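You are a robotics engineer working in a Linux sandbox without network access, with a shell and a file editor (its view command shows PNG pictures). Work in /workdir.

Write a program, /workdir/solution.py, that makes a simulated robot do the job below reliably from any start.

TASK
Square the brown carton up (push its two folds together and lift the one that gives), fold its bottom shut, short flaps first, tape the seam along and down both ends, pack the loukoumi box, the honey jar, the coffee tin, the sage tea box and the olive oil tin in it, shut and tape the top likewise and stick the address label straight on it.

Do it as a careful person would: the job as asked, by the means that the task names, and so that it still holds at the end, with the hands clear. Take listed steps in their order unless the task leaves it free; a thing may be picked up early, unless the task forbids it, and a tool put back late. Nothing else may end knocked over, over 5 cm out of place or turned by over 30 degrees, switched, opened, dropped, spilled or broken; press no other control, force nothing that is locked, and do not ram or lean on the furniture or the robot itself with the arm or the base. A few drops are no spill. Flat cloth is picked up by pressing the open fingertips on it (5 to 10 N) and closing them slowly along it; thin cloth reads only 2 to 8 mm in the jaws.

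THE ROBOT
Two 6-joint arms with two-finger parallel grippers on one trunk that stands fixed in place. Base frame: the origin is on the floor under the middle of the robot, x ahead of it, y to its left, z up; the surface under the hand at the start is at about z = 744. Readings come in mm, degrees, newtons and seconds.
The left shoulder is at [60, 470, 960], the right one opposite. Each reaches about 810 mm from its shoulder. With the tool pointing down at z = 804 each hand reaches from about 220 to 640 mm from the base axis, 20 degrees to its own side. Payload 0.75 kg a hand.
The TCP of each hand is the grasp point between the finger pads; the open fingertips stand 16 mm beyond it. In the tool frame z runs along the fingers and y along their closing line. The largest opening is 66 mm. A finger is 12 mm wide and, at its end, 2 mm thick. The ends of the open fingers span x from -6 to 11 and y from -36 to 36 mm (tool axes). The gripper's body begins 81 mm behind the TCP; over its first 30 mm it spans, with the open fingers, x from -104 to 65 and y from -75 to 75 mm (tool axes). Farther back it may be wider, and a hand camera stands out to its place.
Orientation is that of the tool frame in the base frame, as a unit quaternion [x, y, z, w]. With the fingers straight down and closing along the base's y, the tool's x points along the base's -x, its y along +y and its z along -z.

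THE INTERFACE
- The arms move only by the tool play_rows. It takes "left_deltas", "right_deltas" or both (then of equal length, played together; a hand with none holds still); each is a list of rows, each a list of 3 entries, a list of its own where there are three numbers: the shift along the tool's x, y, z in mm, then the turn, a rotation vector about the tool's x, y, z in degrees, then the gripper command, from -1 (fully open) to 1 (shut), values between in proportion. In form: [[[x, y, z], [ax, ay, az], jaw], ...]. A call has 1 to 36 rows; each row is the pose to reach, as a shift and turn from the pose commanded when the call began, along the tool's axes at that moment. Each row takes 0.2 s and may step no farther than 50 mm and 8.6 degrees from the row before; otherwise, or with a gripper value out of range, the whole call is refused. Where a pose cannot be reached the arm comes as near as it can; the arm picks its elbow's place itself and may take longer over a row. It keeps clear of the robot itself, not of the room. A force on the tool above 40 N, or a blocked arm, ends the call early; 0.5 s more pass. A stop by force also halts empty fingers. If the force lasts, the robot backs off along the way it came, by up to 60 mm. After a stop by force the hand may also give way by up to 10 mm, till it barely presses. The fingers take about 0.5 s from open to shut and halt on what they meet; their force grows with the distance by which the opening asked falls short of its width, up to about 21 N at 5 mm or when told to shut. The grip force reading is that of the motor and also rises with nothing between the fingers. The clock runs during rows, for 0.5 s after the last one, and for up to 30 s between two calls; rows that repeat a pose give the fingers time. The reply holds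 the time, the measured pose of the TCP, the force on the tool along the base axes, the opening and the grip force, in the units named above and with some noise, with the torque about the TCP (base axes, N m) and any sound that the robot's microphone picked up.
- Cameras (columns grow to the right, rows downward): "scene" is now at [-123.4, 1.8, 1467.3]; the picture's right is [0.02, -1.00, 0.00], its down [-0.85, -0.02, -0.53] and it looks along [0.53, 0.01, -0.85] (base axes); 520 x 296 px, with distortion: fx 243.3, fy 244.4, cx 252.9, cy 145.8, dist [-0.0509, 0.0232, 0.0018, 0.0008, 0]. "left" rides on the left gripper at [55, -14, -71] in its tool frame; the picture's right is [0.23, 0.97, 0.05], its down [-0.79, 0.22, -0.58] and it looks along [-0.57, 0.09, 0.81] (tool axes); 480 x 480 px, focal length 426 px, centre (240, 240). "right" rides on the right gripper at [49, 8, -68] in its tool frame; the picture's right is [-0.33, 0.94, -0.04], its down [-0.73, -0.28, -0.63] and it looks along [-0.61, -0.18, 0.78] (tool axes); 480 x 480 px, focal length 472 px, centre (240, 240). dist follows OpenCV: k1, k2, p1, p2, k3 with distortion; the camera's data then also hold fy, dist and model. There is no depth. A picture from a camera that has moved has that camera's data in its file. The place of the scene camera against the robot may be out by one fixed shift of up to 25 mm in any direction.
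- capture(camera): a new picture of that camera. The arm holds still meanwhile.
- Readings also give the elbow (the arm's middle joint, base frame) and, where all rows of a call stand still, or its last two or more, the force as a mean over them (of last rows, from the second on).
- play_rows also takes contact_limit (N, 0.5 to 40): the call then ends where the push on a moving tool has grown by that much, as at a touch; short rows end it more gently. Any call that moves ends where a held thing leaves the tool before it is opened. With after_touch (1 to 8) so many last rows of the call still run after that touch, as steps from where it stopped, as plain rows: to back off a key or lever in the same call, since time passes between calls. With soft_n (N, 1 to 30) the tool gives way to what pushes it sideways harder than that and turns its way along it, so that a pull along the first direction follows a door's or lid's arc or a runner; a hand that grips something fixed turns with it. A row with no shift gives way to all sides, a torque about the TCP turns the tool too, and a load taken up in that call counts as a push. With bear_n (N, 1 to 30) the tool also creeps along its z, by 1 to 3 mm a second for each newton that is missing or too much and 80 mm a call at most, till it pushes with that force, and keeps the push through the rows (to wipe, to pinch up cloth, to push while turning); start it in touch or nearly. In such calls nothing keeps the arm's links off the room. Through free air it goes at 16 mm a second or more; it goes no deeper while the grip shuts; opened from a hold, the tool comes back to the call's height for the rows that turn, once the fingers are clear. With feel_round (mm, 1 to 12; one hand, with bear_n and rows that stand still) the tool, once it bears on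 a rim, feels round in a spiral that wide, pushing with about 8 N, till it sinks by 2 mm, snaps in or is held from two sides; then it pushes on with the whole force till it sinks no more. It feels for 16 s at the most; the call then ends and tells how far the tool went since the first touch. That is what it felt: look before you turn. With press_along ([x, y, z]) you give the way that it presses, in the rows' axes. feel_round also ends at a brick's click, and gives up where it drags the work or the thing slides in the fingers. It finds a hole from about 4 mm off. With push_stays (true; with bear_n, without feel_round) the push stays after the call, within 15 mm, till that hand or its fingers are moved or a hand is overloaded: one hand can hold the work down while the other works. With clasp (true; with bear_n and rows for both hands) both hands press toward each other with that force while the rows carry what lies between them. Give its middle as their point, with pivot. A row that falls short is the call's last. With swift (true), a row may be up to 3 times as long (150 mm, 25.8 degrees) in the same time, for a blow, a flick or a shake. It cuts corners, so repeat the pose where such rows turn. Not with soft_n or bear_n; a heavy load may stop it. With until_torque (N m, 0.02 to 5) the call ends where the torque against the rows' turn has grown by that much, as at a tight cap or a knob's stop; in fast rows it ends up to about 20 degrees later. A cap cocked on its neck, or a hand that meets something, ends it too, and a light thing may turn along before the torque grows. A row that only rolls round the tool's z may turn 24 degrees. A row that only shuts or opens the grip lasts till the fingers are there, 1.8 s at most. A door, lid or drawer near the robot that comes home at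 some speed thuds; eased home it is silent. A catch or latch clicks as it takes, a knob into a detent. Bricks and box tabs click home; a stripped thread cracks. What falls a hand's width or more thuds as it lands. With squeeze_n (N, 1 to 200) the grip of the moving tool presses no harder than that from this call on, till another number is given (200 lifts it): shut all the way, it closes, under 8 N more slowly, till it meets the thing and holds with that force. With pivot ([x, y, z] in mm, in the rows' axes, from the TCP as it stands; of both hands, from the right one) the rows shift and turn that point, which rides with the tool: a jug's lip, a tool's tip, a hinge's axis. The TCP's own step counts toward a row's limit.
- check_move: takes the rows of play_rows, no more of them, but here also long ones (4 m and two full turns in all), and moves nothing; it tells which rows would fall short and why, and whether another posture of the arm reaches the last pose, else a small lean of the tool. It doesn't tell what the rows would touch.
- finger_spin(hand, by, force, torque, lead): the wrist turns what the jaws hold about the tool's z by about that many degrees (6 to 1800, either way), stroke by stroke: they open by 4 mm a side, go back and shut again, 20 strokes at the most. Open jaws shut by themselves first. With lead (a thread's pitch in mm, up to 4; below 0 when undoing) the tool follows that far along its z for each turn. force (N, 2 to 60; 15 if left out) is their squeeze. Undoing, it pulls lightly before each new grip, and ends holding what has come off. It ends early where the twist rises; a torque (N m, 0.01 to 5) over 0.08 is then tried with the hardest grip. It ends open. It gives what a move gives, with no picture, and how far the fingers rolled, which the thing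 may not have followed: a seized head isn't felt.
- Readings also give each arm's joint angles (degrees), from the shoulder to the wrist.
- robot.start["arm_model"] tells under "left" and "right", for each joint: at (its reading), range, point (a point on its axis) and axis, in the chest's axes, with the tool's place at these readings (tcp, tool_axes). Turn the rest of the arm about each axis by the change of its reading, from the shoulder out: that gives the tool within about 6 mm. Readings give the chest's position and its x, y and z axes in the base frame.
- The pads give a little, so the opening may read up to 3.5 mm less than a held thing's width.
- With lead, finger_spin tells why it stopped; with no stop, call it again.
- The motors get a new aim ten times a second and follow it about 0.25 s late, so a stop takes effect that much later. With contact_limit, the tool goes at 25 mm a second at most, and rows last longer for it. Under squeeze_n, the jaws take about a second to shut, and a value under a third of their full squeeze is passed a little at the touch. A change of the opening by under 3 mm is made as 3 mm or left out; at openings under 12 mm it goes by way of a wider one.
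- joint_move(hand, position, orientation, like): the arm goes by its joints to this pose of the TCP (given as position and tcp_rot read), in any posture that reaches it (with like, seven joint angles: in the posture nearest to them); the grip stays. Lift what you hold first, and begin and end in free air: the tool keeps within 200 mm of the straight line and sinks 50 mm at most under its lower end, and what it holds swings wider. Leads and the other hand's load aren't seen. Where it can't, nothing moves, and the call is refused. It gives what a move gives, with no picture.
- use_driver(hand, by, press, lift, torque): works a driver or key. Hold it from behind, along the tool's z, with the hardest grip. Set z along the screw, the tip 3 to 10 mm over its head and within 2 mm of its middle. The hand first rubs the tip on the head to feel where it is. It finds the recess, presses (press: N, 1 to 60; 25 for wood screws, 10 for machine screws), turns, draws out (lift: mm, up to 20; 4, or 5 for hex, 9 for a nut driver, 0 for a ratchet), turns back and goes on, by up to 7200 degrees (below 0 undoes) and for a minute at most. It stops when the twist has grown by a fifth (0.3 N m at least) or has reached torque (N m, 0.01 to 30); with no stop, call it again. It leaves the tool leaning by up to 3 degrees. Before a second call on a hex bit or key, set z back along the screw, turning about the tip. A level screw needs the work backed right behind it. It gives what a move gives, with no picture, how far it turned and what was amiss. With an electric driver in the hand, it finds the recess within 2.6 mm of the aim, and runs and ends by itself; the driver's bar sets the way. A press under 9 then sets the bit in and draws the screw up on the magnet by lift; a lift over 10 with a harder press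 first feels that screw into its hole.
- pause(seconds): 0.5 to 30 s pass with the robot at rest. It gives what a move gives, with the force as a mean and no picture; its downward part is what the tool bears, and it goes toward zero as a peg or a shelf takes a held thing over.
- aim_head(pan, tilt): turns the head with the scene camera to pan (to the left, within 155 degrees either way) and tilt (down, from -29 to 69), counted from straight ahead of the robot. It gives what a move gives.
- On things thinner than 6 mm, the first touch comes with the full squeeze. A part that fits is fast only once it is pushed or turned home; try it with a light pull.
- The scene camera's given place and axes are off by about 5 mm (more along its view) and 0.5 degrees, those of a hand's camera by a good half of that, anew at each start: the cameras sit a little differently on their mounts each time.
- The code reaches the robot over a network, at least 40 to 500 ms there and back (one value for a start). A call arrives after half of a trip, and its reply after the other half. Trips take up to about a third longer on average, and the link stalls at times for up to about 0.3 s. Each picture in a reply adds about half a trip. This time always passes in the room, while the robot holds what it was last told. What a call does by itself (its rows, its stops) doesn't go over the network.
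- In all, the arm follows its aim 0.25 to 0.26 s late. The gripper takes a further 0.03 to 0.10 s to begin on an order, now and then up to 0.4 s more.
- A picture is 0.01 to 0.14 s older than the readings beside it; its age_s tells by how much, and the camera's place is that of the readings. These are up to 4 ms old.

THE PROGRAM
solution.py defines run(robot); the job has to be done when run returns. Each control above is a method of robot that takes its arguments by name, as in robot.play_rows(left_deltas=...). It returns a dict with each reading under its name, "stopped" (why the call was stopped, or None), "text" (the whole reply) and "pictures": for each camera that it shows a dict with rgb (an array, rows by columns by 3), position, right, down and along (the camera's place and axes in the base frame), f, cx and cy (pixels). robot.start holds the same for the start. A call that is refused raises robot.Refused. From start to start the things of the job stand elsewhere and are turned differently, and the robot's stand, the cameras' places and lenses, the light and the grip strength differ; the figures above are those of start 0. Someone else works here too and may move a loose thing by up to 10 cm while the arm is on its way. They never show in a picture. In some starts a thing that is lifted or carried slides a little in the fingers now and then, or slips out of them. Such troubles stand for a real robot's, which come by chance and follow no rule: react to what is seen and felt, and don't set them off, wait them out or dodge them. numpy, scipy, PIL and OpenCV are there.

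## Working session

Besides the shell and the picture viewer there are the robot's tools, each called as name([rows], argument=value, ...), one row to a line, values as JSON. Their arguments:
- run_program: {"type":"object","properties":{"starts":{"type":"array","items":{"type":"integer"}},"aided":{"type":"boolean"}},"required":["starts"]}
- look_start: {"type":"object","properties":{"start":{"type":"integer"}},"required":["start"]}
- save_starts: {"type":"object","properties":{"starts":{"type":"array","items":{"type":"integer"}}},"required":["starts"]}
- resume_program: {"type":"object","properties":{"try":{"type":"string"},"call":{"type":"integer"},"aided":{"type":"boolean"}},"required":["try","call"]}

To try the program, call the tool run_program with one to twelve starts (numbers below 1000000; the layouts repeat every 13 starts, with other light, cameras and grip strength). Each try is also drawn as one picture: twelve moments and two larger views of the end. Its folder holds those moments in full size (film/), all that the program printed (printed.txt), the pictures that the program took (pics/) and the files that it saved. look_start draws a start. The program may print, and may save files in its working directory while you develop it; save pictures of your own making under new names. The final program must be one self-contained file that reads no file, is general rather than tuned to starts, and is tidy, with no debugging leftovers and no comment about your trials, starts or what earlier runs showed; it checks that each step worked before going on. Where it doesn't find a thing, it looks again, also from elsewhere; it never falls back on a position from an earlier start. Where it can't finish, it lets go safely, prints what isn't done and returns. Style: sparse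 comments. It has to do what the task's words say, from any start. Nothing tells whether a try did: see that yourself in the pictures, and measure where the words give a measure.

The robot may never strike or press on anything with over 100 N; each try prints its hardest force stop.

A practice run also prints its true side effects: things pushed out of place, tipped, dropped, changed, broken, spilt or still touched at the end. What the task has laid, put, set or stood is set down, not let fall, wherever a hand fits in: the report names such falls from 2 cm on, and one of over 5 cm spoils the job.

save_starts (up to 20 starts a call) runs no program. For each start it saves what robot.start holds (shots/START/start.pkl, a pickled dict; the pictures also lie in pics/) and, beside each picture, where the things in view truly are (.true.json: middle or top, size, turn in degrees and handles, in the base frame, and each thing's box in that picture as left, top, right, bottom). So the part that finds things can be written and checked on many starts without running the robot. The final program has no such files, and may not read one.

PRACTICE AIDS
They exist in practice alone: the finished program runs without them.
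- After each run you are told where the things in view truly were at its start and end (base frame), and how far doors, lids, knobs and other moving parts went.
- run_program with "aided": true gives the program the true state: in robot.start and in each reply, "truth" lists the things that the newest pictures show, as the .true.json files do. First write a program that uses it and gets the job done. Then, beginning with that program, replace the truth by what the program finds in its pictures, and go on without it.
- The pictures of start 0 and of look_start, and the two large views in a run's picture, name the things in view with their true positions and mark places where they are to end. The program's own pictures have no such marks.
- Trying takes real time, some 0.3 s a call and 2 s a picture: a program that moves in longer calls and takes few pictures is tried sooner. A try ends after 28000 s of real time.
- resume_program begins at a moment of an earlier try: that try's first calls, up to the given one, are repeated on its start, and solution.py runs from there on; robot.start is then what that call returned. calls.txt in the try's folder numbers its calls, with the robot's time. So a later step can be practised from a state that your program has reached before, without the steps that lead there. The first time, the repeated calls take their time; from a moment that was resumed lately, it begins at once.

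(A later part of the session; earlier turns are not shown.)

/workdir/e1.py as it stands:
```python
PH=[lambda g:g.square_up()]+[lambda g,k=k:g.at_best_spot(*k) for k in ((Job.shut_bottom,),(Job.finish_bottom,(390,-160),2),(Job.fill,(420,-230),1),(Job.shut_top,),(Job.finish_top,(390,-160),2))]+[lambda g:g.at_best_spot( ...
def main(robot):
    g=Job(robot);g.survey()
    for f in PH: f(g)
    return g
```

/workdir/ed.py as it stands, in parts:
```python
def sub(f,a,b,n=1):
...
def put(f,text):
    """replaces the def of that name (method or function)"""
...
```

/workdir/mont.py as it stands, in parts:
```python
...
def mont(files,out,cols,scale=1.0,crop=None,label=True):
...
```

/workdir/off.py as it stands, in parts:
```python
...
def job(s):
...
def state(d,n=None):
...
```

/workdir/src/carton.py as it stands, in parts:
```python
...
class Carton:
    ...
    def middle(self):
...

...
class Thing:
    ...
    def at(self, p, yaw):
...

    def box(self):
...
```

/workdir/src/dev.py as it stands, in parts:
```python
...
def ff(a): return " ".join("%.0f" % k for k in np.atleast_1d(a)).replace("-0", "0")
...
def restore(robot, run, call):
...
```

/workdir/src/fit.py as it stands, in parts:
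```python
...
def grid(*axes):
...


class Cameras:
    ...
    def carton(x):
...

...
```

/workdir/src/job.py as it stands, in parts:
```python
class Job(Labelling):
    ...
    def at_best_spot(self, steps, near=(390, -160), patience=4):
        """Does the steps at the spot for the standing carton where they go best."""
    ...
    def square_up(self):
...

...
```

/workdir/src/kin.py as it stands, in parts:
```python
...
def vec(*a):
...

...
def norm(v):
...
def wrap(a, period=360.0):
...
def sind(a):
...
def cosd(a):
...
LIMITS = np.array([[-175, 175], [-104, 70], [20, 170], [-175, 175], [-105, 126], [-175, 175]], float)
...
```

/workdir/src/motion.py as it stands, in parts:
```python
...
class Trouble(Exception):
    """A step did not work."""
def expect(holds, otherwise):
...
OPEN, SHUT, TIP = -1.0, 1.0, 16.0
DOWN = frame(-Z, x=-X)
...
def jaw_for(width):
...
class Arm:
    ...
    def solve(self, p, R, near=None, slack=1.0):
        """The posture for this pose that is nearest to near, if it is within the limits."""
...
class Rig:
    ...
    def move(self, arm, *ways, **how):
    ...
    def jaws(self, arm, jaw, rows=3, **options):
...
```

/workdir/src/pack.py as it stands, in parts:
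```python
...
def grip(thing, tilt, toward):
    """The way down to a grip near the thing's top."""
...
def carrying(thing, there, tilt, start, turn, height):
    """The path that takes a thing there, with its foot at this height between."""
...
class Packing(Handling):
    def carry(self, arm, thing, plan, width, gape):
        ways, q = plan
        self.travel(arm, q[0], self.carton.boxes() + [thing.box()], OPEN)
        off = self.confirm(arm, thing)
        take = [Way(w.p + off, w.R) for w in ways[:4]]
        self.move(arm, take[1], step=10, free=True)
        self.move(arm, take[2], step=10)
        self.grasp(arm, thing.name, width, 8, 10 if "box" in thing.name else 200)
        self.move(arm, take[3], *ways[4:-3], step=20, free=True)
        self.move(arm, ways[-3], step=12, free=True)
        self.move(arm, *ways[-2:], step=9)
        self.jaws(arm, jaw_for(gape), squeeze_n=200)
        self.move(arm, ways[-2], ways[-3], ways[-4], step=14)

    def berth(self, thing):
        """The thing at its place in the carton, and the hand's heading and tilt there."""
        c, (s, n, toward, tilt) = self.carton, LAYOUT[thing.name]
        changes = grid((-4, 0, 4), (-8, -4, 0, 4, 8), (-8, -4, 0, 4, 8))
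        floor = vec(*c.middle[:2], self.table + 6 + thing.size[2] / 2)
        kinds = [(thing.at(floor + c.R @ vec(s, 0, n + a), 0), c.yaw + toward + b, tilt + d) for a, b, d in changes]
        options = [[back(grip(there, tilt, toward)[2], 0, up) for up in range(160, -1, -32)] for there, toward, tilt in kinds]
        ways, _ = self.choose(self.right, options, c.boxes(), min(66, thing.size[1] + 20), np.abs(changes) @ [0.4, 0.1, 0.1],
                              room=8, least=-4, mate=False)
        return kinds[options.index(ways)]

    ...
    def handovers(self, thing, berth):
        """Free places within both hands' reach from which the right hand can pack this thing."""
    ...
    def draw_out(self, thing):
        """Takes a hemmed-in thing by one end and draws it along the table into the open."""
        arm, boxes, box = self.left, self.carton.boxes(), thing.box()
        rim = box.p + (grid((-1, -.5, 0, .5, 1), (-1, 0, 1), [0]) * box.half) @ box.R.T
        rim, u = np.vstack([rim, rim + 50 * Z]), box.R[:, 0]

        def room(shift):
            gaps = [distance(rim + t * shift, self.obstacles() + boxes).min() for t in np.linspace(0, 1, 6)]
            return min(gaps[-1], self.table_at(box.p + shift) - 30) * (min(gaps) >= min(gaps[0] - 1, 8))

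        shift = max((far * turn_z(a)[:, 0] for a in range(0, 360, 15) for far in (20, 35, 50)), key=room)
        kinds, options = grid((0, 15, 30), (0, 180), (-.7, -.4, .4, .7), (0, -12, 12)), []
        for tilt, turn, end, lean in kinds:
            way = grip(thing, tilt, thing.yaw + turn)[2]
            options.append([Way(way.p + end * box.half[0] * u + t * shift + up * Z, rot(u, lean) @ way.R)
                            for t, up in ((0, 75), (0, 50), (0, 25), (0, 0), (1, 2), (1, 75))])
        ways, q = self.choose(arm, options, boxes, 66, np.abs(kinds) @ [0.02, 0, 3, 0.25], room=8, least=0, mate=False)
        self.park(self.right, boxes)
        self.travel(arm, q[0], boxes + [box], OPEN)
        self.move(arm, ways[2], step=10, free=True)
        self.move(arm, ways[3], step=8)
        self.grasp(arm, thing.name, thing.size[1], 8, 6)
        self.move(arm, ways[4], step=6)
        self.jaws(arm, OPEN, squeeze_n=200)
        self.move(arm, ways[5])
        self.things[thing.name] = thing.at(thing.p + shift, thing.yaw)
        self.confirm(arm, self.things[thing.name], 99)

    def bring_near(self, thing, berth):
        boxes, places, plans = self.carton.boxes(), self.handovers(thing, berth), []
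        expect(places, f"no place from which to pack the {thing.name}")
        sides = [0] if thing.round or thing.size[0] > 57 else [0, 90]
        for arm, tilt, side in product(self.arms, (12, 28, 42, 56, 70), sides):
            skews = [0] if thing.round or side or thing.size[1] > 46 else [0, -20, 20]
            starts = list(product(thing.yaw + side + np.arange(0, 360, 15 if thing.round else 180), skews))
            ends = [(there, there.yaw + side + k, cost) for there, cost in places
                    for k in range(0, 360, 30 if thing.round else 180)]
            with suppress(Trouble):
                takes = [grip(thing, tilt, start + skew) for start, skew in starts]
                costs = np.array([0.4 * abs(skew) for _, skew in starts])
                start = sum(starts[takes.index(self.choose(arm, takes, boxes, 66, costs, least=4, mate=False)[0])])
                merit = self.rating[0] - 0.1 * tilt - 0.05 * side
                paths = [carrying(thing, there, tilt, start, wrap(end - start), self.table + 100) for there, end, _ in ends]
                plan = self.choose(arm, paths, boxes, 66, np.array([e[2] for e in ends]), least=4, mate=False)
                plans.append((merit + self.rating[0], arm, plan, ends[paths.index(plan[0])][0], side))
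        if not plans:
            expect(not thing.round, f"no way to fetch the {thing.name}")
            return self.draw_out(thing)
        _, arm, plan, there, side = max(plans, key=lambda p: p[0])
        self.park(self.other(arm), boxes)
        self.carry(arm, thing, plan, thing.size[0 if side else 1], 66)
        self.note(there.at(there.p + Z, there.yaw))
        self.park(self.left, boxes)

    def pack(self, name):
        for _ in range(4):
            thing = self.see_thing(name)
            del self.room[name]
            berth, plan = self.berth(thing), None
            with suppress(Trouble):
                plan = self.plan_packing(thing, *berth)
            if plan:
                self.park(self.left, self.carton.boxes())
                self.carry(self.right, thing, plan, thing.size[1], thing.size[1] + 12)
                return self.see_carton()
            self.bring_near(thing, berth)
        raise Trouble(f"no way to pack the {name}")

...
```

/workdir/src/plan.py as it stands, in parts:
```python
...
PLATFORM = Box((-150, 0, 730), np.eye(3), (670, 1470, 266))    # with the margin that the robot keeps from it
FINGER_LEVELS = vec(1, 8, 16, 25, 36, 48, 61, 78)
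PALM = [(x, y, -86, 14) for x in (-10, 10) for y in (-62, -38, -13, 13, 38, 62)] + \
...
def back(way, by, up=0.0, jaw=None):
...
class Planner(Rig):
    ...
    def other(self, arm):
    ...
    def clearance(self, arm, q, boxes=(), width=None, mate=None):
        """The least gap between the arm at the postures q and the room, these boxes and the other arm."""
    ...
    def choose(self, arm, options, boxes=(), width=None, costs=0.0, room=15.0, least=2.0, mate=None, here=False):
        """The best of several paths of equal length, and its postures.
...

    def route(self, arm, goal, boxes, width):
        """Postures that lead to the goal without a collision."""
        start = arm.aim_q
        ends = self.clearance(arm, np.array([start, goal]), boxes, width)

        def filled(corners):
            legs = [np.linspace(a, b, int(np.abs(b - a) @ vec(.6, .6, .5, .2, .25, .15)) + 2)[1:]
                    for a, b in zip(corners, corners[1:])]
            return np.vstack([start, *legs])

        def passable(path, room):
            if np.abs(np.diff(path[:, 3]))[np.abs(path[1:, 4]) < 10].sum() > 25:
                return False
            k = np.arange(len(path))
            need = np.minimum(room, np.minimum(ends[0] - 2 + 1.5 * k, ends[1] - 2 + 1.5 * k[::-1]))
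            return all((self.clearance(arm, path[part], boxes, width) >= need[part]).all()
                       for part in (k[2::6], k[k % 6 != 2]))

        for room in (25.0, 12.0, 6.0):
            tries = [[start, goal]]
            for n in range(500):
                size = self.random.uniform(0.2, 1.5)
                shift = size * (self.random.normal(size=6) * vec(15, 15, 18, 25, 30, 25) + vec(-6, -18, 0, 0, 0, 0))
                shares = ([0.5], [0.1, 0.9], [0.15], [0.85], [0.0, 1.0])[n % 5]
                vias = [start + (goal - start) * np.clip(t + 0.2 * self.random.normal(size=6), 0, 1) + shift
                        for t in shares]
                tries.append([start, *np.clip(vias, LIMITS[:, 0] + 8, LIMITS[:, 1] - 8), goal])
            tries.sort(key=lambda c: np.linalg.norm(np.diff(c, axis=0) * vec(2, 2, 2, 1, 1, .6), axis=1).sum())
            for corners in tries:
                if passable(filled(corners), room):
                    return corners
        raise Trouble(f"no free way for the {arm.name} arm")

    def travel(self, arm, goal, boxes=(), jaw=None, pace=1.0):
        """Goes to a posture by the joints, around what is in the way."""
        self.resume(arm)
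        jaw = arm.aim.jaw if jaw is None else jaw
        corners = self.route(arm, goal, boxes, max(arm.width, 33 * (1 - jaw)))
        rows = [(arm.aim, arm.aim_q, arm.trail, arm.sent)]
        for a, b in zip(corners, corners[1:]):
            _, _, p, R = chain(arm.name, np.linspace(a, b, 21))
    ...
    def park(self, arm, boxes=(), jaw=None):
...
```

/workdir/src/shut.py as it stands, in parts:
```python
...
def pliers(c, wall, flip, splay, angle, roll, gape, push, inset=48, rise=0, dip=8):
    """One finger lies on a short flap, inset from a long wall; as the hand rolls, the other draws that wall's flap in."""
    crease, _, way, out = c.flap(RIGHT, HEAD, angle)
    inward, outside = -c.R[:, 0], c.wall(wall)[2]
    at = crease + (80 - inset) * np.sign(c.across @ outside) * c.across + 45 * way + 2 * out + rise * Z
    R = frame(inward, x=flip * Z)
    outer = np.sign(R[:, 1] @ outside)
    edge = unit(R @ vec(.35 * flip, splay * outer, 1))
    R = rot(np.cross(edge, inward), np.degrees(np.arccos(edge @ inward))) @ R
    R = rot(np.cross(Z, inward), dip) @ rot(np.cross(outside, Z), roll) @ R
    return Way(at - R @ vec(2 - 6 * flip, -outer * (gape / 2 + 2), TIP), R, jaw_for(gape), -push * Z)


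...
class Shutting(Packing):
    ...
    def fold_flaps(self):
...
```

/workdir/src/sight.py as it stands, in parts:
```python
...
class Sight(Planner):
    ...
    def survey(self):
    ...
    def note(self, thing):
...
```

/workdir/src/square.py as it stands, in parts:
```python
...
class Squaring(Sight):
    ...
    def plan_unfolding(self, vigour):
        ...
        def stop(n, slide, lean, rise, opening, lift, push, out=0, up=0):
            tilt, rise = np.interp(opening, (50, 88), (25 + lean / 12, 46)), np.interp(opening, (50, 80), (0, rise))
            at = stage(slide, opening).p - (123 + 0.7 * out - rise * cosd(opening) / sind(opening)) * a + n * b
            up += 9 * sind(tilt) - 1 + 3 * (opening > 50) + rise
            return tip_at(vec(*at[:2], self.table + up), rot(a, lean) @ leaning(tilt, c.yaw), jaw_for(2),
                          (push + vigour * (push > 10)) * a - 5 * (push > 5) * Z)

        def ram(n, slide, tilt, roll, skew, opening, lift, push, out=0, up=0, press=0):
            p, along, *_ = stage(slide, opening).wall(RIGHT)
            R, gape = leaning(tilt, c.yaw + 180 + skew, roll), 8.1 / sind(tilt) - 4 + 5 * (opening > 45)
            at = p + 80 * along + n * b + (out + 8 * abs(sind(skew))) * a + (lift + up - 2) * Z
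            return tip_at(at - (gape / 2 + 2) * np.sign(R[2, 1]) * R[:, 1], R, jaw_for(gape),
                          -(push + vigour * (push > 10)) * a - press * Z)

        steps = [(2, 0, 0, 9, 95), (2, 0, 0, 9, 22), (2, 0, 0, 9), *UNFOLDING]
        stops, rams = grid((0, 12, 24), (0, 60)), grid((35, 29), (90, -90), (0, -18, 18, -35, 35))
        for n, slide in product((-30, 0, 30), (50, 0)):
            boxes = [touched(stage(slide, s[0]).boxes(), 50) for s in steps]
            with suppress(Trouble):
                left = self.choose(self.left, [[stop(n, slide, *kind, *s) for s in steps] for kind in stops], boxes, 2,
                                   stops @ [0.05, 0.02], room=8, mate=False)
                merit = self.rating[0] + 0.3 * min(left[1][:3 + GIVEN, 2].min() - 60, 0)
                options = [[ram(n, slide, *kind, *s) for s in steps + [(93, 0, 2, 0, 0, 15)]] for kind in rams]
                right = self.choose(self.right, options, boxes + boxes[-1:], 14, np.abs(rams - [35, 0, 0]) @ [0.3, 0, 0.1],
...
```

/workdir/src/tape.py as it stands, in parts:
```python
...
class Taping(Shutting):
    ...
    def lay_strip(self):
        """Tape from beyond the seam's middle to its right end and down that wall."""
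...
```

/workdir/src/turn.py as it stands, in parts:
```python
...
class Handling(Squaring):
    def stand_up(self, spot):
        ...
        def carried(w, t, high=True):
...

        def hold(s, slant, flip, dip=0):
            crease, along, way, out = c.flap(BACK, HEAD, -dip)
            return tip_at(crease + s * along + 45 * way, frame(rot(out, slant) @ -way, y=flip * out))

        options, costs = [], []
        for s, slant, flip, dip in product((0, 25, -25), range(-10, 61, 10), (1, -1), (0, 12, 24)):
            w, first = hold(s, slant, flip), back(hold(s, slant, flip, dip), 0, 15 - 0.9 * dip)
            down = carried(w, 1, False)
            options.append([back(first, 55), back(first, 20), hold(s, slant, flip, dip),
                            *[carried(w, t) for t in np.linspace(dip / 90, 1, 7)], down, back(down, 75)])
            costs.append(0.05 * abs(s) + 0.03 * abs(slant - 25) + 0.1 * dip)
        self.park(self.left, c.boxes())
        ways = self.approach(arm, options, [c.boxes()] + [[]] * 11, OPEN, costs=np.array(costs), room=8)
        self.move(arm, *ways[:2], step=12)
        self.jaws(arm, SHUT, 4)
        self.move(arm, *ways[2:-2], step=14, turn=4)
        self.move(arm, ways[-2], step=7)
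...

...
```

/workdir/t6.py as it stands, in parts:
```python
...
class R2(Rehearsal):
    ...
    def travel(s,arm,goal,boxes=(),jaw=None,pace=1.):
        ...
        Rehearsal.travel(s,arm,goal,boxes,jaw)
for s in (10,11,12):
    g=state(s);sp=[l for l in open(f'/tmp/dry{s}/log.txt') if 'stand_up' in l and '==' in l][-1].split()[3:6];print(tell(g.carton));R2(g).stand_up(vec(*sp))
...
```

```bash
cd /workdir && python3 - <<'E'
from ed import *
put('plan','''
    def route(self, arm, goal, boxes, width):
        """Postures that lead to the goal without a collision."""
        ends = np.array([arm.aim_q, goal])
        gaps = self.clearance(arm, ends, boxes, width)

        def advance(a, b, room):
            """The last free posture on the straight way from a to b."""
            path = np.linspace(a, b, int(np.abs(b - a) @ STRIDE) + 2)
            need = np.minimum(room, (gaps - 2 + room / 20 * np.abs(path[:, None] - ends) @ STRIDE).min(1))
            twist = np.cumsum(np.abs(path[:, 4]) < 10) * abs(path[1, 3] - path[0, 3])
            for k in range(0, len(path), 40):
                bad = (self.clearance(arm, path[k:k + 40], boxes, width) < need[k:k + 40]) | (twist[k:k + 40] > 18)
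                if bad.any():
                    return path[max(k + bad.argmax() - 4, 0)]
            return b

        def shortened(path, room):
            path = [path[0], *[q for a, b in zip(path, path[1:]) for q in np.linspace(a, b, 4)[1:]]]
            kept = [0]
            while kept[-1] < len(path) - 1:
                kept.append(next((k for k in range(len(path) - 1, kept[-1] + 1, -1)
                                  if advance(path[kept[-1]], path[k], room) is path[k]), kept[-1] + 1))
            return [path[k] for k in kept]

        for room, patience in ((25.0, 60), (14.0, 100), (6.0, 400)):
            if advance(arm.aim_q, goal, room) is goal:
                return list(ends)
            trees = [[ends[0]]], [[ends[1]]]
            for n in range(patience):
                aim = ends[0] + (goal - ends[0]) * np.clip(self.random.random() + 0.25 * self.random.normal(size=6), 0, 1)
                aim += min(0.4 + n / 30, 1.6) * (self.random.normal(size=6) * vec(15, 15, 18, 25, 30, 25) + vec(-6, -18, 0, 0, 0, 0))
                aim = np.clip(aim, LIMITS[:, 0] + 8, LIMITS[:, 1] - 8)
                for tree in trees[::1 if n % 2 else -1]:
                    branch = min(tree, key=lambda b: norm((b[-1] - aim) * STRIDE))
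                    aim = advance(branch[-1], aim, room)
                    tree.append(branch + [aim])
                if trees[0][-1][-1] is trees[1][-1][-1]:
                    return shortened(shortened(trees[1][-1] + trees[0][-1][-2::-1], room)[::-1], room)
        raise Trouble(f"no free way for the {arm.name} arm")
''')
sub('plan','FINGER_LEVELS =','STRIDE = vec(.6, .6, .5, .2, .25, .15)                          # checks for each degree that a joint turns\nFINGER_LEVELS =')
put('pack','''
    def bring_near(self, thing, berth):
        boxes, places, plans = self.carton.boxes(), self.handovers(thing, berth), []
        expect(places, f"no place from which to pack the {thing.name}")
        sides = [0] if thing.round or thing.size[0] > 57 else [0, 90]
        for arm, tilt, side, play in product(self.arms, (12, 28, 42, 56, 70), sides, (26, 11)):
            width = thing.size[0 if side else 1]
            gape = min(width + play, 66)
            skews = [0] if thing.round or gape < width + 20 else [0, -20, 20]
            starts = list(product(thing.yaw + side + np.arange(0, 360, 15 if thing.round else 180), skews))
            ends = [(there, there.yaw + side + k, cost) for there, cost in places
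                    for k in range(0, 360, 30 if thing.round else 180)]
            with suppress(Trouble):
                takes = [grip(thing, tilt, start + skew) for start, skew in starts]
                costs = np.array([0.4 * abs(skew) for _, skew in starts])
                start = sum(starts[takes.index(self.choose(arm, takes, boxes, gape, costs, 10, 1, False)[0])])
                merit = self.rating[0] - 0.1 * tilt + 0.3 * (gape - width)
                if all(merit > plan[0] for plan in plans):
                    paths = [carrying(thing, there, tilt, start, wrap(end - start), self.table + 100) for there, end, _ in ends]
                    plan = self.choose(arm, paths, boxes, gape, np.array([e[2] for e in ends]), 10, 1, False)
                    plans.append((merit + self.rating[0], arm, plan, ends[paths.index(plan[0])][0], width, gape))
        if not plans:
            expect(not thing.round, f"no way to fetch the {thing.name}")
            return self.draw_out(thing)
        _, arm, plan, there, width, gape = max(plans, key=lambda p: p[0])
        self.carry(arm, thing, plan, width, gape, gape)
        self.note(there.at(there.p + Z, there.yaw))
        self.park(self.left, boxes)
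''')
sub('pack','''width, gape):
        ways, q = plan
        self.travel(arm, q[0], self.carton.boxes() + [thing.box()], OPEN)
''','''width, gape, release):
        (ways, q), boxes = plan, self.carton.boxes() + [thing.box()]
        self.park(self.other(arm), boxes)
        self.travel(arm, q[0], boxes, jaw_for(gape))
''')
sub('pack','self.jaws(arm, jaw_for(gape), squeeze_n=200)','self.jaws(arm, jaw_for(release), squeeze_n=200)')
sub('pack','''                self.park(self.left, self.carton.boxes())
                self.carry(self.right, thing, plan, thing.size[1], thing.size[1] + 12)''','''                self.carry(self.right, thing, plan, thing.size[1], 66, thing.size[1] + 12)''')
E
./mk e1.py; time (python3 dry.py 2 10 > /tmp/a.txt & python3 dry.py 11 12; wait); cat /tmp/a.txt
```

```text
11 == 313 end 103s
12 == 315 end 76s
2 FAIL run > main > <lambda> > new > at_best_spot > best_place > <lambda> > <genexpr> sol.Trouble: there is no room to work on the carton
10 FAIL run > main > <lambda> > new > at_best_spot > new > fill > new > stand_up > approach > dev_travel > travel > route sol.Trouble: no free way for the right arm
real	3m0.065s
user	5m24.792s
sys	0m0.243s
```

```bash
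cd /workdir && sed -i 's/for s in (10,11,12)/for s in (10,)/' t6.py && python3 t6.py; python3 - <<'E'
from t4 import *
g=state(10);print(ff(g.left.aim_q),ff(g.right.aim_q),g.right.held,g.left.held)
g=job(2)
for n,t in g.things.items(): print(n,ff(t.p),ff(t.yaw),ff(t.size))
E
```

```text
(465 -150 828) y-92 t0 o90 H[0 0 0 0]
-9 38 104 82 90 22 -> 43 19 157 -5 -86 -90 322 -202 924 | 40 15 5 5 -15 -22 -20 -10 -5 -17 -16 -7 -8 16 32
(440 -150 831) y-92 t0 o90 H[0 0 0 0]
   no room for the left hand (-3 mm) ['lou', 'hon', 'cof', 'sag'] ('l', 'feed', -3, 3, 9)
   no room for the left hand (-3 mm) ['lou', 'hon', 'cof', 'sag'] ('l', 'feed', -3, 3, 15)
   no room for the left hand (-3 mm) ['lou', 'hon', 'cof', 'sag'] ('l', 'feed', -3, 3, 9)
29 49 80 -76 -66 79 -9 38 104 82 90 22 [] []
red tape gun 643 -547 777 17 307 125 58
address label 547 131 823 -85 76 114 0
loukoumi box 455 98 763 67 94 50 32
honey jar 404 290 780 0 57 57 67
coffee tin 457 227 782 0 52 52 70
sage tea box 527 32 780 -22 58 39 66
olive oil tin 610 249 782 136 49 33 69
```

```bash
cd /workdir && python3 - <<'E'
from t4 import *
import time
g=state(10);g.left.aim_q=g.left.solve(vec(330,480,1040),DOWN);B=g.carton.boxes();goal=vec(43,19,157,-5,-86,-90)
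for j in range(6):
    print(j,ff(g.clearance(g.right,goal+np.outer(np.arange(-24,25,4),np.eye(6)[j]),B,66)))
for k in range(4):
    t=time.time()
    try: print([ff(q) for q in g.route(g.right,goal,B,66)],time.time()-t)
    except Trouble: print('fail',time.time()-t)
E
```

```text
0 45 22 -1 -8 -6 2 16 21 27 10 -7 -13 -13
1 77 59 44 29 11 -2 16 18 -2 -16 -17 -25 -30
2 23 5 -11 -5 -8 -1 16 26 20 2 -14 -14 -14
3 17 25 26 22 21 17 16 13 4 -5 -5 -5 -8
4 27 18 11 6 -1 1 16 23 16 1 -2 3 1
5 0 6 10 13 14 15 16 16 16 16 16 16 16
fail 2.9442331790924072
['-9 38 104 82 90 22', '3 20 129 38 -6 -9', '10 6 153 -6 -61 -37', '22 9 158 -75 -97 -60', '43 19 157 -5 -86 -90'] 3.4272098541259766
['-9 38 104 82 90 22', '-11 22 101 62 15 20', '71 -36 158 60 19 -120', '43 19 157 -5 -86 -90'] 1.12204909324646
['-9 38 104 82 90 22', '21 -6 146 26 -44 -77', '52 1 160 -21 -67 -99', '43 19 157 -5 -86 -90'] 1.6357598304748535
```

```bash
cd /workdir && python3 - <<'E'
from ed import *
sub('plan','(6.0, 400)','(6.0, 2000)')
sub('turn','options.append([back(first, 55), back(first, 20)','options.append([back(first, clear, 85), back(first, clear), back(first, 20)')
sub('turn','            down = carried(w, 1, False)\n','            down, clear = carried(w, 1, False), (55 + 10 * sind(slant)) / cosd(slant)\n')
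sub('turn','[c.boxes()] + [[]] * 11','[c.boxes()] * 2 + [[]] * 11')
sub('turn','self.move(arm, *ways[:2], step=12)','self.move(arm, *ways[:3], step=12)')
sub('turn','*ways[2:-2]','*ways[3:-2]')
sub('pack','thing.size[0] > 57','thing.size[0] > 60')
sub('pack','grid((0, 15, 30), (0, 180)','grid((0, 15, 30, 45), (0, 180)')
sub('pack','room=8, least=0, mate=False)\n        self.park','room=8, least=-4, mate=False)\n        self.park')
E
./mk e1.py; time (python3 dry.py 2 > /tmp/a.txt & python3 dry.py 10; wait); cat /tmp/a.txt
```

```text
10 == 302 end 104s
2 == 316 end 94s
real	1m44.964s
user	3m18.445s
sys	0m0.223s
```

run_program(starts=[4,8], aided=true)

```text
start 4: the program ran to its end; ended at 261 s after 105 calls; force stops 0; side effects: gift carton right is still touched; gift carton back is still touched; gift carton left is still touched; gift carton left bottom is still touched; picture: runs/084_start4/film.png
truly, at the start (base frame, mm): brown carton middle [390.0, -136.0, 732.0], turned -97.0 degrees; loukoumi box middle [420.0, 97.0, 747.0], turned -3.0 degrees; brown carton inside top [346.0, -131.0, 814.0], turned -97.0 degrees; honey jar middle [545.0, 193.0, 764.0], turned -148.0 degrees; coffee tin middle [626.0, 147.0, 769.0], turned 13.0 degrees; sage tea box middle [335.0, 221.0, 766.0], turned -85.0 degrees; olive oil tin middle [404.0, 190.0, 769.0], turned 115.0 degrees; address label middle [553.0, 41.0, 806.0], turned -103.0 degrees; brown carton left bottom flap middle [308.0, -86.0, 739.0], turned to 0.0 degrees (shut 90.0, open 0.0); brown carton front bottom flap middle [299.0, -126.0, 732.0], turned to 0.0 degrees (shut 90.0, open 0.0); brown carton left wall middle [395.0, -96.0, 739.0], turned to 2.0 degrees (shut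 90.0, open 0.0); label feeder middle [578.0, 36.0, 768.0], turned -103.0 degrees; brown carton back bottom flap middle [281.0, -284.0, 742.0], turned to 0.0 degrees (shut 90.0, open 0.0); brown carton left top flap middle [482.0, -107.0, 739.0], turned to 0.0 degrees (shut 90.0, open 0.0); brown carton back wall middle [372.0, -295.0, 742.0], turned to 178.0 degrees (shut 90.0, open 0.0); brown carton front top flap middle [481.0, -147.0, 732.0], turned to 0.0 degrees (shut 90.0, open 0.0)
truly, at the end (base frame, mm): brown carton middle [273.0, -173.0, 870.0], turned -105.0 degrees; loukoumi box middle [420.0, 97.0, 747.0], turned -3.0 degrees; brown carton inside top [353.0, -190.0, 915.0], turned -105.0 degrees; honey jar middle [545.0, 193.0, 764.0], turned -148.0 degrees; coffee tin middle [626.0, 147.0, 769.0], turned 13.0 degrees; sage tea box middle [335.0, 221.0, 766.0], turned -85.0 degrees; olive oil tin middle [404.0, 190.0, 769.0], turned 115.0 degrees; address label middle [553.0, 41.0, 806.0], turned -103.0 degrees; brown carton left bottom flap middle [377.0, -105.0, 890.0], turned to 119.5 degrees (shut 90.0, open 0.0); brown carton left wall middle [384.0, -72.0, 861.0], turned to 92.4 degrees (shut 90.0, open 0.0); brown carton right bottom flap middle [324.0, -300.0, 966.0], turned to 1.4 degrees (shut 90.0, open 0.0); brown carton left top flap middle [382.0, -79.0, 774.0], turned to 0.0 degrees (shut 90.0, open 0.0); brown carton right wall middle [323.0, -308.0, 879.0], turned to 92.4 degrees (shut 90.0, open 0.0); brown carton back bottom flap middle [433.0, -200.0, 961.0], turned to 1.4 degrees (shut 90.0, open 0.0); brown carton back wall middle [433.0, -207.0, 870.0], turned to 87.6 degrees (shut 90.0, open 0.0); brown carton front bottom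 flap middle [273.0, -166.0, 961.0], turned to -1.4 degrees (shut 90.0, open 0.0)
truly, parts that move: brown carton left bottom flap turns from 90 (shut) to 0 (open) degrees: 0 at the start, 0 to 119.5 on the way, 119.5 at the end; brown carton front bottom flap turns from 90 (shut) to 0 (open) degrees: 0 at the start, -4 to 0 on the way, -1.4 at the end; brown carton left wall turns from 90 (shut) to 0 (open) degrees: 2 at the start, 2 to 106.5 on the way, 92.4 at the end; brown carton back bottom flap turns from 90 (shut) to 0 (open) degrees: 0 at the start, -11.8 to 1.6 on the way, 1.4 at the end; brown carton left top flap turns from 90 (shut) to 0 (open) degrees: 0 at the start, 0 to 0 on the way, 0 at the end; brown carton back wall turns from 90 (shut) to 0 (open) degrees: 178 at the start, 73.5 to 178 on the way, 87.6 at the end; brown carton front top flap turns from 90 (shut) to 0 (open) degrees: 0 at the start, 0 to 4.9 on the way, 4.9 at the end; brown carton back top flap turns from 90 (shut) to 0 (open) degrees: 0 at the start, 0 to 1.6 on the way, 1.6 at the end

start 8: the program ran to its end; ended at 319 s after 113 calls; force stops 0; side effects: gift carton right is still touched; gift carton back is still touched; gift carton left is still touched; gift carton left bottom is still touched; picture: runs/084_start8/film.png
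truly, at the start (base frame, mm): loukoumi box middle [338.0, 90.0, 748.0], turned -1.0 degrees; brown carton inside top [401.0, -185.0, 814.0], turned -87.0 degrees; honey jar middle [553.0, 243.0, 764.0], turned 12.0 degrees; coffee tin middle [425.0, 229.0, 766.0], turned 162.0 degrees; sage tea box middle [333.0, 235.0, 766.0], turned -49.0 degrees; olive oil tin middle [420.0, 41.0, 766.0], turned 59.0 degrees; address label middle [539.0, 100.0, 806.0], turned -82.0 degrees; wind shield middle [540.0, 729.0, 778.0], turned -5.0 degrees; notched rail middle [536.0, 693.0, 764.0], turned -5.0 degrees; notched rail middle [533.0, 657.0, 764.0], turned -5.0 degrees; brown carton left bottom flap middle [356.0, -147.0, 739.0], turned to 0.0 degrees (shut 90.0, open 0.0); slotted rack middle [536.0, 693.0, 741.0], turned -5.0 degrees; brown carton front bottom flap middle [354.0, -187.0, 733.0], turned to 0.0 degrees (shut 90.0, open 0.0); brown carton left wall middle [444.0, -143.0, 739.0], turned to 2.0 degrees (shut 90.0, open 0.0); brown carton back bottom flap middle [362.0, -347.0, 742.0], turned to 0.0 degrees (shut 90.0, open 0.0); brown carton left top flap middle [531.0, -139.0, 739.0], turned to 0.0 degrees (shut 90.0, open 0.0)
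truly, at the end (base frame, mm): brown carton middle [277.0, -184.0, 865.0], turned -98.0 degrees; loukoumi box middle [338.0, 90.0, 748.0], turned -1.0 degrees; brown carton inside top [355.0, -193.0, 915.0], turned -98.0 degrees; coffee tin middle [425.0, 229.0, 766.0], turned 162.0 degrees; sage tea box middle [333.0, 235.0, 766.0], turned -49.0 degrees; olive oil tin middle [420.0, 42.0, 766.0], turned 58.0 degrees; brown carton left wall middle [376.0, -71.0, 866.0], turned to 92.6 degrees (shut 90.0, open 0.0); brown carton left bottom flap middle [371.0, -104.0, 893.0], turned to 121.1 degrees (shut 90.0, open 0.0); brown carton right bottom flap middle [337.0, -304.0, 962.0], turned to 5.6 degrees (shut 90.0, open 0.0); brown carton right wall middle [342.0, -312.0, 875.0], turned to 92.6 degrees (shut 90.0, open 0.0); brown carton left top flap middle [381.0, -75.0, 779.0], turned to 0.2 degrees (shut 90.0, open 0.0); brown carton back bottom flap middle [433.0, -194.0, 967.0], turned to 1.4 degrees (shut 90.0, open 0.0); brown carton back wall middle [440.0, -199.0, 876.0], turned to 87.4 degrees (shut 90.0, open 0.0); brown carton front bottom flap middle [271.0, -179.0, 956.0], turned to -1.4 degrees (shut 90.0, open 0.0); brown carton front top flap middle [288.0, -189.0, 775.0], turned to 7.8 degrees (shut 90.0, open 0.0); brown carton right top flap middle [347.0, -316.0, 788.0], turned to -0.0 degrees (shut 90.0, open 0.0)
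truly, parts that move: brown carton left bottom flap turns from 90 (shut) to 0 (open) degrees: 0 at the start, 0 to 121.1 on the way, 121.1 at the end; brown carton front bottom flap turns from 90 (shut) to 0 (open) degrees: 0 at the start, -5.2 to 0 on the way, -1.4 at the end; brown carton left wall turns from 90 (shut) to 0 (open) degrees: 2 at the start, 2 to 95 on the way, 92.6 at the end; brown carton back bottom flap turns from 90 (shut) to 0 (open) degrees: 0 at the start, -12.8 to 1.4 on the way, 1.4 at the end; brown carton left top flap turns from 90 (shut) to 0 (open) degrees: 0 at the start, 0 to 0.2 on the way, 0.2 at the end; brown carton back wall turns from 90 (shut) to 0 (open) degrees: 178 at the start, 85 to 178 on the way, 87.4 at the end; brown carton back top flap turns from 90 (shut) to 0 (open) degrees: 0 at the start, 0 to 1.1 on the way, 1.1 at the end; brown carton front top flap turns from 90 (shut) to 0 (open) degrees: 0 at the start, 0 to 8.4 on the way, 7.8 at the end
```

```bash
cd /workdir; ./lc last:4 | tail -n +2 | head -70; ./lc last:8 | tail -n +2 | head -50
```

```text
 found 7 off 4 4 2 worst 1 1 1 C (-1 -1 0) y-0.2 o-0 H[0 0 0 0]
== 61 square_up 119s
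== 61 unfold 121s
 C 69 (390 -197 786) y-96 t0 o38 H[0 0 0 0] 0.81/240 err (0 -1 -1) y-0.2 o-1 H[0 0 0 0]
 spy 71 (390 -176 849) y-95 t16 o106 H[0 0 0 0] tips -99 -29 -81 | 108 -32 73 F 8 -9 -8 | -6 -3 17
 spy 73 (390 -171 816) y-96 t0 o90 H[0 0 0 0] tips -156 -29 55 | 129 -32 74 F 9 -10 -6 | -5 -2 19
 C 76 (390 -171 817) y-95 t0 o90 H[0 0 0 1] 0.72/284 err (0 0 0) y0.1 o-0 H[0 0 0 1]
== 76 lock 161s
 spy 79 (392 -171 816) y-96 t0 o90 H[nan 0 0 35] tips -158 -99 13 | 129 -32 74 F 3 -6 -10 | -5 -3 18
 C 83 (389 -172 816) y-98 t0 o84 H[0 1 0 36] 0.58/353 0.53/345 err (-2 0 -1) y-1.1 o0 H[2 1 0 1]
== 83 at_best_spot 184s
== 83 shut_bottom 390 -175 763 187s
== 83 stand_up 390 -175 763 187s
 C 91 (395 -177 864) y-92 t0 o81 H[0 1 1 35] 0.62/322 err (-1 0 -2) y-0.1 o1 H[4 1 0 1]
== 91 hold_square 212s
 spy 94 (394 -189 864) y-92 t0 o89 H[-2 0 1 117] tips -103 -8 -42 | -2 -104 81 F 0 2 6 | -7 -6 11
 C 99 (396 -192 864) y-92 t0 o88 H[0 2 3 90] 0.67/424 err (2 -2 0) y-0.8 o1 H[1 2 2 -28]
== 99 fold_flaps 228s
 spy 104 (407 -172 864) y-84 t0 o93 H[-1 1 1 117] tips -94 -2 -45 | 122 -39 52 F 2 2 10 | 5 -12 11
105 !! stopped in row 32 (right hand): the arm was blocked; the commanded pose is now the measured one 
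105 TROUBLE fold_flaps the arm was stopped: stopped in row 32 (right hand): the arm was blocked; the commanded pose is now the measured one
105 TROUBLE shut_bottom the arm was stopped: stopped in row 32 (right hand): the arm was blocked; the commanded pose is now the measured one
105 TROUBLE at_best_spot the arm was stopped: stopped in row 32 (right hand): the arm was blocked; the commanded pose is now the measured one
FAIL run > main > <lambda> > new > at_best_spot > new > shut_bottom > new > fold_flaps > fold_long_flap > move > move_both > dev_play > play > dev_check > check <run_path
 found 7 off 1 0 0 worst 1 2 1 C (-1 -1 0) y-0.1 o0 H[0 0 0 0]
== 61 square_up 131s
== 61 drag 141s
 C 65 (436 -246 738) y-87 t0 o2 H[1 0 0 0] 0.93/300 err (0 -1 0) y-0.2 o0 H[nan nan 0 nan]
== 65 drag 156s
 C 69 (435 -246 738) y-86 t0 o2 H[1 0 0 0] 0.92/316 err (0 -1 0) y-0.2 o0 H[nan nan 0 nan]
== 69 unfold 166s
 C 77 (435 -235 784) y-87 t0 o38 H[0 0 0 0] 0.79/268 err (-2 -1 0) y0.0 o1 H[0 0 0 0]
 spy 79 (435 -213 818) y-85 t2 o95 H[0 0 0 0] tips -117 -30 -82 | 122 -27 75 F -6 9 5 | -2 -2 12
 spy 81 (435 -213 814) y-85 t0 o93 H[0 0 0 0] tips -163 -30 -4 | 124 -26 74 F 7 -10 -9 | -3 -1 12
 C 84 (434 -214 815) y-86 t0 o93 H[0 0 0 0] 0.76/361 err (-2 -1 0) y-0.2 o-0 H[0 0 0 0]
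== 84 lock 205s
 spy 87 (451 -217 814) y-92 t0 o94 H[0 0 -1 29] tips -149 -132 10 | 123 -26 75 F 4 -8 -10 | -1 -2 12
 C 91 (453 -204 813) y-95 t0 o78 H[0 1 0 36] 0.62/348 err (-2 -1 -2) y-0.2 o-1 H[3 1 1 7]
== 91 at_best_spot 229s
== 91 shut_bottom 390 -175 761 232s
== 91 stand_up 390 -175 761 232s
 C 99 (393 -174 862) y-91 t0 o76 H[-1 1 0 36] 0.69/326 err (-2 -2 -1) y0.0 o0 H[5 1 -1 7]
== 99 hold_square 256s
 spy 102 (393 -191 862) y-91 t0 o89 H[-2 0 1 119] tips -101 -6 -45 | 3 -103 81 F 1 0 6 | 4 1 16
 C 107 (394 -192 862) y-91 t0 o89 H[-1 1 1 90] 0.68/444 err (0 -1 0) y-1.2 o1 H[0 1 0 -29]
== 107 fold_flaps 276s
 spy 112 (407 -174 863) y-83 t0 o93 H[-1 6 1 119] tips -94 -1 -50 | 121 -40 51 F -2 6 8 | 4 -14 10
113 !! stopped in row 29 (right hand): the arm was blocked; the commanded pose is now the measured one 
113 TROUBLE fold_flaps the arm was stopped: stopped in row 29 (right hand): the arm was blocked; the commanded pose is now the measured one
113 TROUBLE shut_bottom the arm was stopped: stopped in row 29 (right hand): the arm was blocked; the commanded pose is now the measured one
113 TROUBLE at_best_spot the arm was stopped: stopped in row 29 (right hand): the arm was blocked; the commanded pose is now the measured one
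FAIL run > main > <lambda> > new > at_best_spot > new > shut_bottom > new > fold_flaps > fold_long_flap > move > move_both > dev_play > play > dev_check > check <run_path
```

```bash
cd /workdir && ls runs/084_start4/film | tail -4; ./lg 084:4 | sed -n '/== 91 hold/,$p' | grep -v pic | cut -c1-150 | head -16; ./lg 082 | sed -n '/== 99/,/== 122/p' | grep -e spy -e chose -e ' C ' | cut -c1-150; python3 -c "
from mont import mont
import glob
mont(sorted(glob.glob('runs/084_start4/film/*'))[-3:],'v/a.png',3,0.6)"
```

```text
08_194s.png
09_216s.png
10_240s.png
11_261s.png
== 91 hold_square 212s
 chose l 7 of 30 score -1.1 gap 8.1 tilt 38 toward -82 [57 37 74 26 36 49]
92 l p [358 16 949] e [1.6 1.9 -1 ] [0.1 0.1 0.2] q [50 20 93 34 38 34] F [-7 7 -0] w 65.7
93 l p [355 -75 884] e [1.6 4.7 -12 ] [1 0.4 0.3] q [57 38 75 28 36 44] F [0 2 6] w 66.0
 spy 94 (394 -189 864) y-92 t0 o89 H[-2 0 1 117] tips -103 -8 -42 | -2 -104 81 F 0 2 6 | -7 -6 11
95 r p [471 -188 975] e [0.2 1.3 0.9] [0.2 -0.2 0.4] q [31 24 73 7 79 -62] F [0 0 4] w 40.6
96 r p [471 -199 1049] e [-0 3.3 1 ] [0.2 -0.4 0.3] q [30 23 61 7 92 -61] F [2 1 -4] w 40.6
 C 99 (396 -192 864) y-92 t0 o88 H[0 2 3 90] 0.67/424 err (2 -2 0) y-0.8 o1 H[1 2 2 -28]
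== 99 fold_flaps 228s
 chose r 0 of 6 score -4.7 gap 37.4 tilt 42 toward 120 [12 19 103 41 77 77]
100 r p [470 -352 1017] e [0.2 -1.2 0.3] [-0.4 -0.1 -0.1] q [-0 21 79 36 98 53] F [2 -0 3] w 66.0
101 r p [471 -369 989] e [0.8 -0.3 0.2] [-0.1 -0.3 0.2] q [-2 23 81 35 97 64] F [1 1 3] w 66.0
102 r p [458 -342 956] e [-0.2 0.2 0.4] [-0.1 0.2 -0.1] q [1 23 88 36 90 63] F [12 0 -0] w 66.0
103 r p [473 -301 912] e [10.7 -29.9 -7.7] [-1.6 -0.2 -3.1] q [1 32 93 55 85 47] F [5 -12 11] w 66.0
 spy 104 (407 -172 864) y-84 t0 o93 H[-1 1 1 117] tips -94 -2 -45 | 122 -39 52 F 2 2 10 | 5 -12 11
105 !! stopped in row 32 (right hand): the arm was blocked; the commanded pose is now the measured one 
 chose r 0 of 6 score -4.7 gap 36.2 tilt 42 toward 119 [13 21 100 41 77 79]
 spy 104 (412 -176 864) y-87 t0 o88 H[-1 100 1 117] tips -98 -3 -36 | 84 -45 52 F -3 7 6 | 4 0 15
 spy 107 (397 -181 864) y-93 t0 o91 H[-1 90 90 117] tips -97 -2 -34 | 66 -58 9 F -3 4 4 | -10 -4 25
 chose l 222 of 256 score -7.0 gap 2.2 tilt 64 toward -92 [45 49 61 73 44 -2]
 chose r 0 of 6 score -3.7 gap 26.4 tilt 42 toward 56 [20 -1 131 62 26 72]
 spy 115 (400 -181 865) y-93 t0 o91 H[-1 100 90 90] tips -76 -51 40 | 67 -44 -58 F 0 0 15 | -2 0 14
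 spy 118 (415 -180 864) y-89 t0 o89 H[90 nan 90 90] tips -76 -51 36 | 60 -60 -7 F 0 0 13 | 1 2 26
 C 122 (415 -193 864) y-87 t0 o89 H[46 88 52 85] 0.76/487 err (-1 -1 0) y0.3 o0 H[-1 0 0 -3]
```

View /workdir/v/a.png

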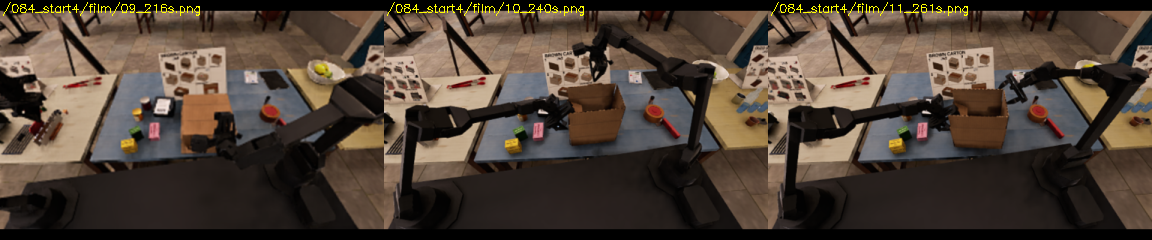

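```bash
cd /workdir && python3 - <<'E'
from ed import *
sub('shut','* c.across + 45 * way + 2 * out + rise * Z','* c.across + np.interp(angle, (60, 98), (66, 45)) * way + 2 * out + rise * Z')
sub('shut','jaw_for(gape), -push * Z)','jaw_for(gape), 3 * (0 < angle < 65) * inward - push * Z)')
sub('square','grid((0, 12, 24), (0, 60))','grid((0, 12, 24), (25, 60))')
sub('square','up += 9 * sind(tilt) - 1 + 3 * (opening > 50) + rise','up += 9 * sind(tilt) - 1 + rise')
E
cat > ph.py <<'E'
PH=[lambda g:g.square_up()]+[lambda g,k=k:g.at_best_spot(*k) for k in ((Job.shut_bottom,),(Job.finish_bottom,(390,-160),2),(Job.fill,(420,-230),1),(Job.shut_top,),(Job.finish_top,(390,-160),2))]+[lambda g:g.at_best_spot(Job.address,g.carton.middle[:2])]
E
cat > e1.py <<'E'
def main(robot):
    g=Job(robot);g.survey()
    for f in PH: f(g)
    return g
E
cat > e2.py <<'E'
def main(robot):
    g=restore(robot,'084_start4',99)
    g.fold_flaps();g.lay_strip()
    for f in PH[2:]: f(g)
    return g
E
sed -i 's/job,dev}.py/job,dev}.py ph.py/' mk; ./mk e2.py
```

```text
(no output)
```

resume_program(try="runs/084_start4", call=99, aided=true)

```text
start 4: the program ran to its end; ended at 321 s after 36 calls; force stops 0; side effects: gift carton back bottom is still touched; gift carton front bottom is still touched; parcel gun is still touched; picture: runs/085_start4/film.png
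truly, at the start (base frame, mm): brown carton middle [390.0, -136.0, 732.0], turned -97.0 degrees; loukoumi box middle [420.0, 97.0, 747.0], turned -3.0 degrees; brown carton inside top [346.0, -131.0, 814.0], turned -97.0 degrees; honey jar middle [545.0, 193.0, 764.0], turned -148.0 degrees; coffee tin middle [626.0, 147.0, 769.0], turned 13.0 degrees; sage tea box middle [335.0, 221.0, 766.0], turned -85.0 degrees; olive oil tin middle [404.0, 190.0, 769.0], turned 115.0 degrees; address label middle [553.0, 41.0, 806.0], turned -103.0 degrees; brown carton left bottom flap middle [308.0, -86.0, 739.0], turned to 0.0 degrees (shut 90.0, open 0.0); brown carton front bottom flap middle [299.0, -126.0, 732.0], turned to 0.0 degrees (shut 90.0, open 0.0); brown carton left wall middle [395.0, -96.0, 739.0], turned to 2.0 degrees (shut 90.0, open 0.0); label feeder middle [578.0, 36.0, 768.0], turned -103.0 degrees; brown carton back bottom flap middle [281.0, -284.0, 742.0], turned to 0.0 degrees (shut 90.0, open 0.0); brown carton left top flap middle [482.0, -107.0, 739.0], turned to 0.0 degrees (shut 90.0, open 0.0); brown carton back wall middle [372.0, -295.0, 742.0], turned to 178.0 degrees (shut 90.0, open 0.0); brown carton front top flap middle [481.0, -147.0, 732.0], turned to 0.0 degrees (shut 90.0, open 0.0)
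truly, at the end (base frame, mm): brown carton middle [323.0, -204.0, 862.0], turned -84.0 degrees; loukoumi box middle [420.0, 97.0, 747.0], turned -3.0 degrees; brown carton inside top [404.0, -196.0, 906.0], turned -84.0 degrees; honey jar middle [545.0, 193.0, 764.0], turned -148.0 degrees; coffee tin middle [626.0, 147.0, 769.0], turned 13.0 degrees; sage tea box middle [335.0, 221.0, 766.0], turned -85.0 degrees; olive oil tin middle [404.0, 190.0, 769.0], turned 115.0 degrees; address label middle [553.0, 41.0, 806.0], turned -103.0 degrees; brown carton left bottom flap middle [396.0, -118.0, 909.0], turned to 90.0 degrees (shut 90.0, open 0.0); brown carton left wall middle [393.0, -78.0, 862.0], turned to 88.0 degrees (shut 90.0, open 0.0); brown carton front bottom flap middle [364.0, -200.0, 912.0], turned to 90.2 degrees (shut 90.0, open 0.0); brown carton back bottom flap middle [446.0, -198.0, 912.0], turned to 90.3 degrees (shut 90.0, open 0.0); red tape gun middle [319.0, -617.0, 906.0], turned -47.0 degrees; brown carton left top flap middle [393.0, -78.0, 774.0], turned to 0.0 degrees (shut 90.0, open 0.0); brown carton front top flap middle [323.0, -204.0, 771.0], turned to 0.4 degrees (shut 90.0, open 0.0); label feeder middle [578.0, 36.0, 768.0], turned -103.0 degrees
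truly, parts that move: brown carton left bottom flap turns from 90 (shut) to 0 (open) degrees: 0 at the start, 0 to 118.2 on the way, 90 at the end; brown carton front bottom flap turns from 90 (shut) to 0 (open) degrees: 0 at the start, -4 to 90.3 on the way, 90.2 at the end; brown carton left wall turns from 90 (shut) to 0 (open) degrees: 2 at the start, 2 to 106.5 on the way, 88 at the end; brown carton back bottom flap turns from 90 (shut) to 0 (open) degrees: 0 at the start, -11.8 to 90.3 on the way, 90.3 at the end; brown carton left top flap turns from 90 (shut) to 0 (open) degrees: 0 at the start, 0 to 0 on the way, 0 at the end; brown carton back wall turns from 90 (shut) to 0 (open) degrees: 178 at the start, 73.5 to 178 on the way, 92 at the end; brown carton front top flap turns from 90 (shut) to 0 (open) degrees: 0 at the start, -2.3 to 4.7 on the way, 0.4 at the end; brown carton back top flap turns from 90 (shut) to 0 (open) degrees: 0 at the start, -0.1 to 6.8 on the way, 1.8 at the end
```

```bash
cd /workdir; ./lc | grep -v -e TROUBLE -e at_best | cut -c1-140
```

```text
== 99 fold_flaps 181s
 spy 104 (401 -177 864) y-86 t0 o91 H[-1 100 2 117] tips -95 -3 -45 | 83 -45 53 F -3 6 5 | 4 3 13
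 spy 107 (395 -185 864) y-88 t0 o88 H[-1 90 90 118] tips -100 -2 -45 | 68 -58 -2 F 0 1 4 | -9 -4 23
 spy 115 (398 -185 864) y-88 t0 o88 H[-1 99 90 90] tips -70 -52 41 | 62 -45 -71 F 0 0 14 | -1 1 13
 spy 118 (408 -186 864) y-86 t0 o88 H[90 nan 90 90] tips -71 -52 39 | 62 -60 -11 F 2 0 14 | 2 0 27
 C 122 (409 -196 864) y-84 t0 o89 H[46 88 52 88] 0.79/520 err (-1 -1 0) y0.3 o0 H[-1 0 0 0]
== 122 lay_strip 248s
 T 123 red tape gun 408 -598 761 0.88/100 None
 G 131 -15 -36 237 0.50/116 true -10 -35 239
 C 135 (410 -196 864) y-84 t0 o88 H[90 90 90 90] 0.79/263 err (0 -1 0) y-0.1 o0 H[0 0 0 0]
FAIL run > main > new > lay_strip > swing_gun > move > move_both <run_path>.Trouble: out of the right hand's reach
```

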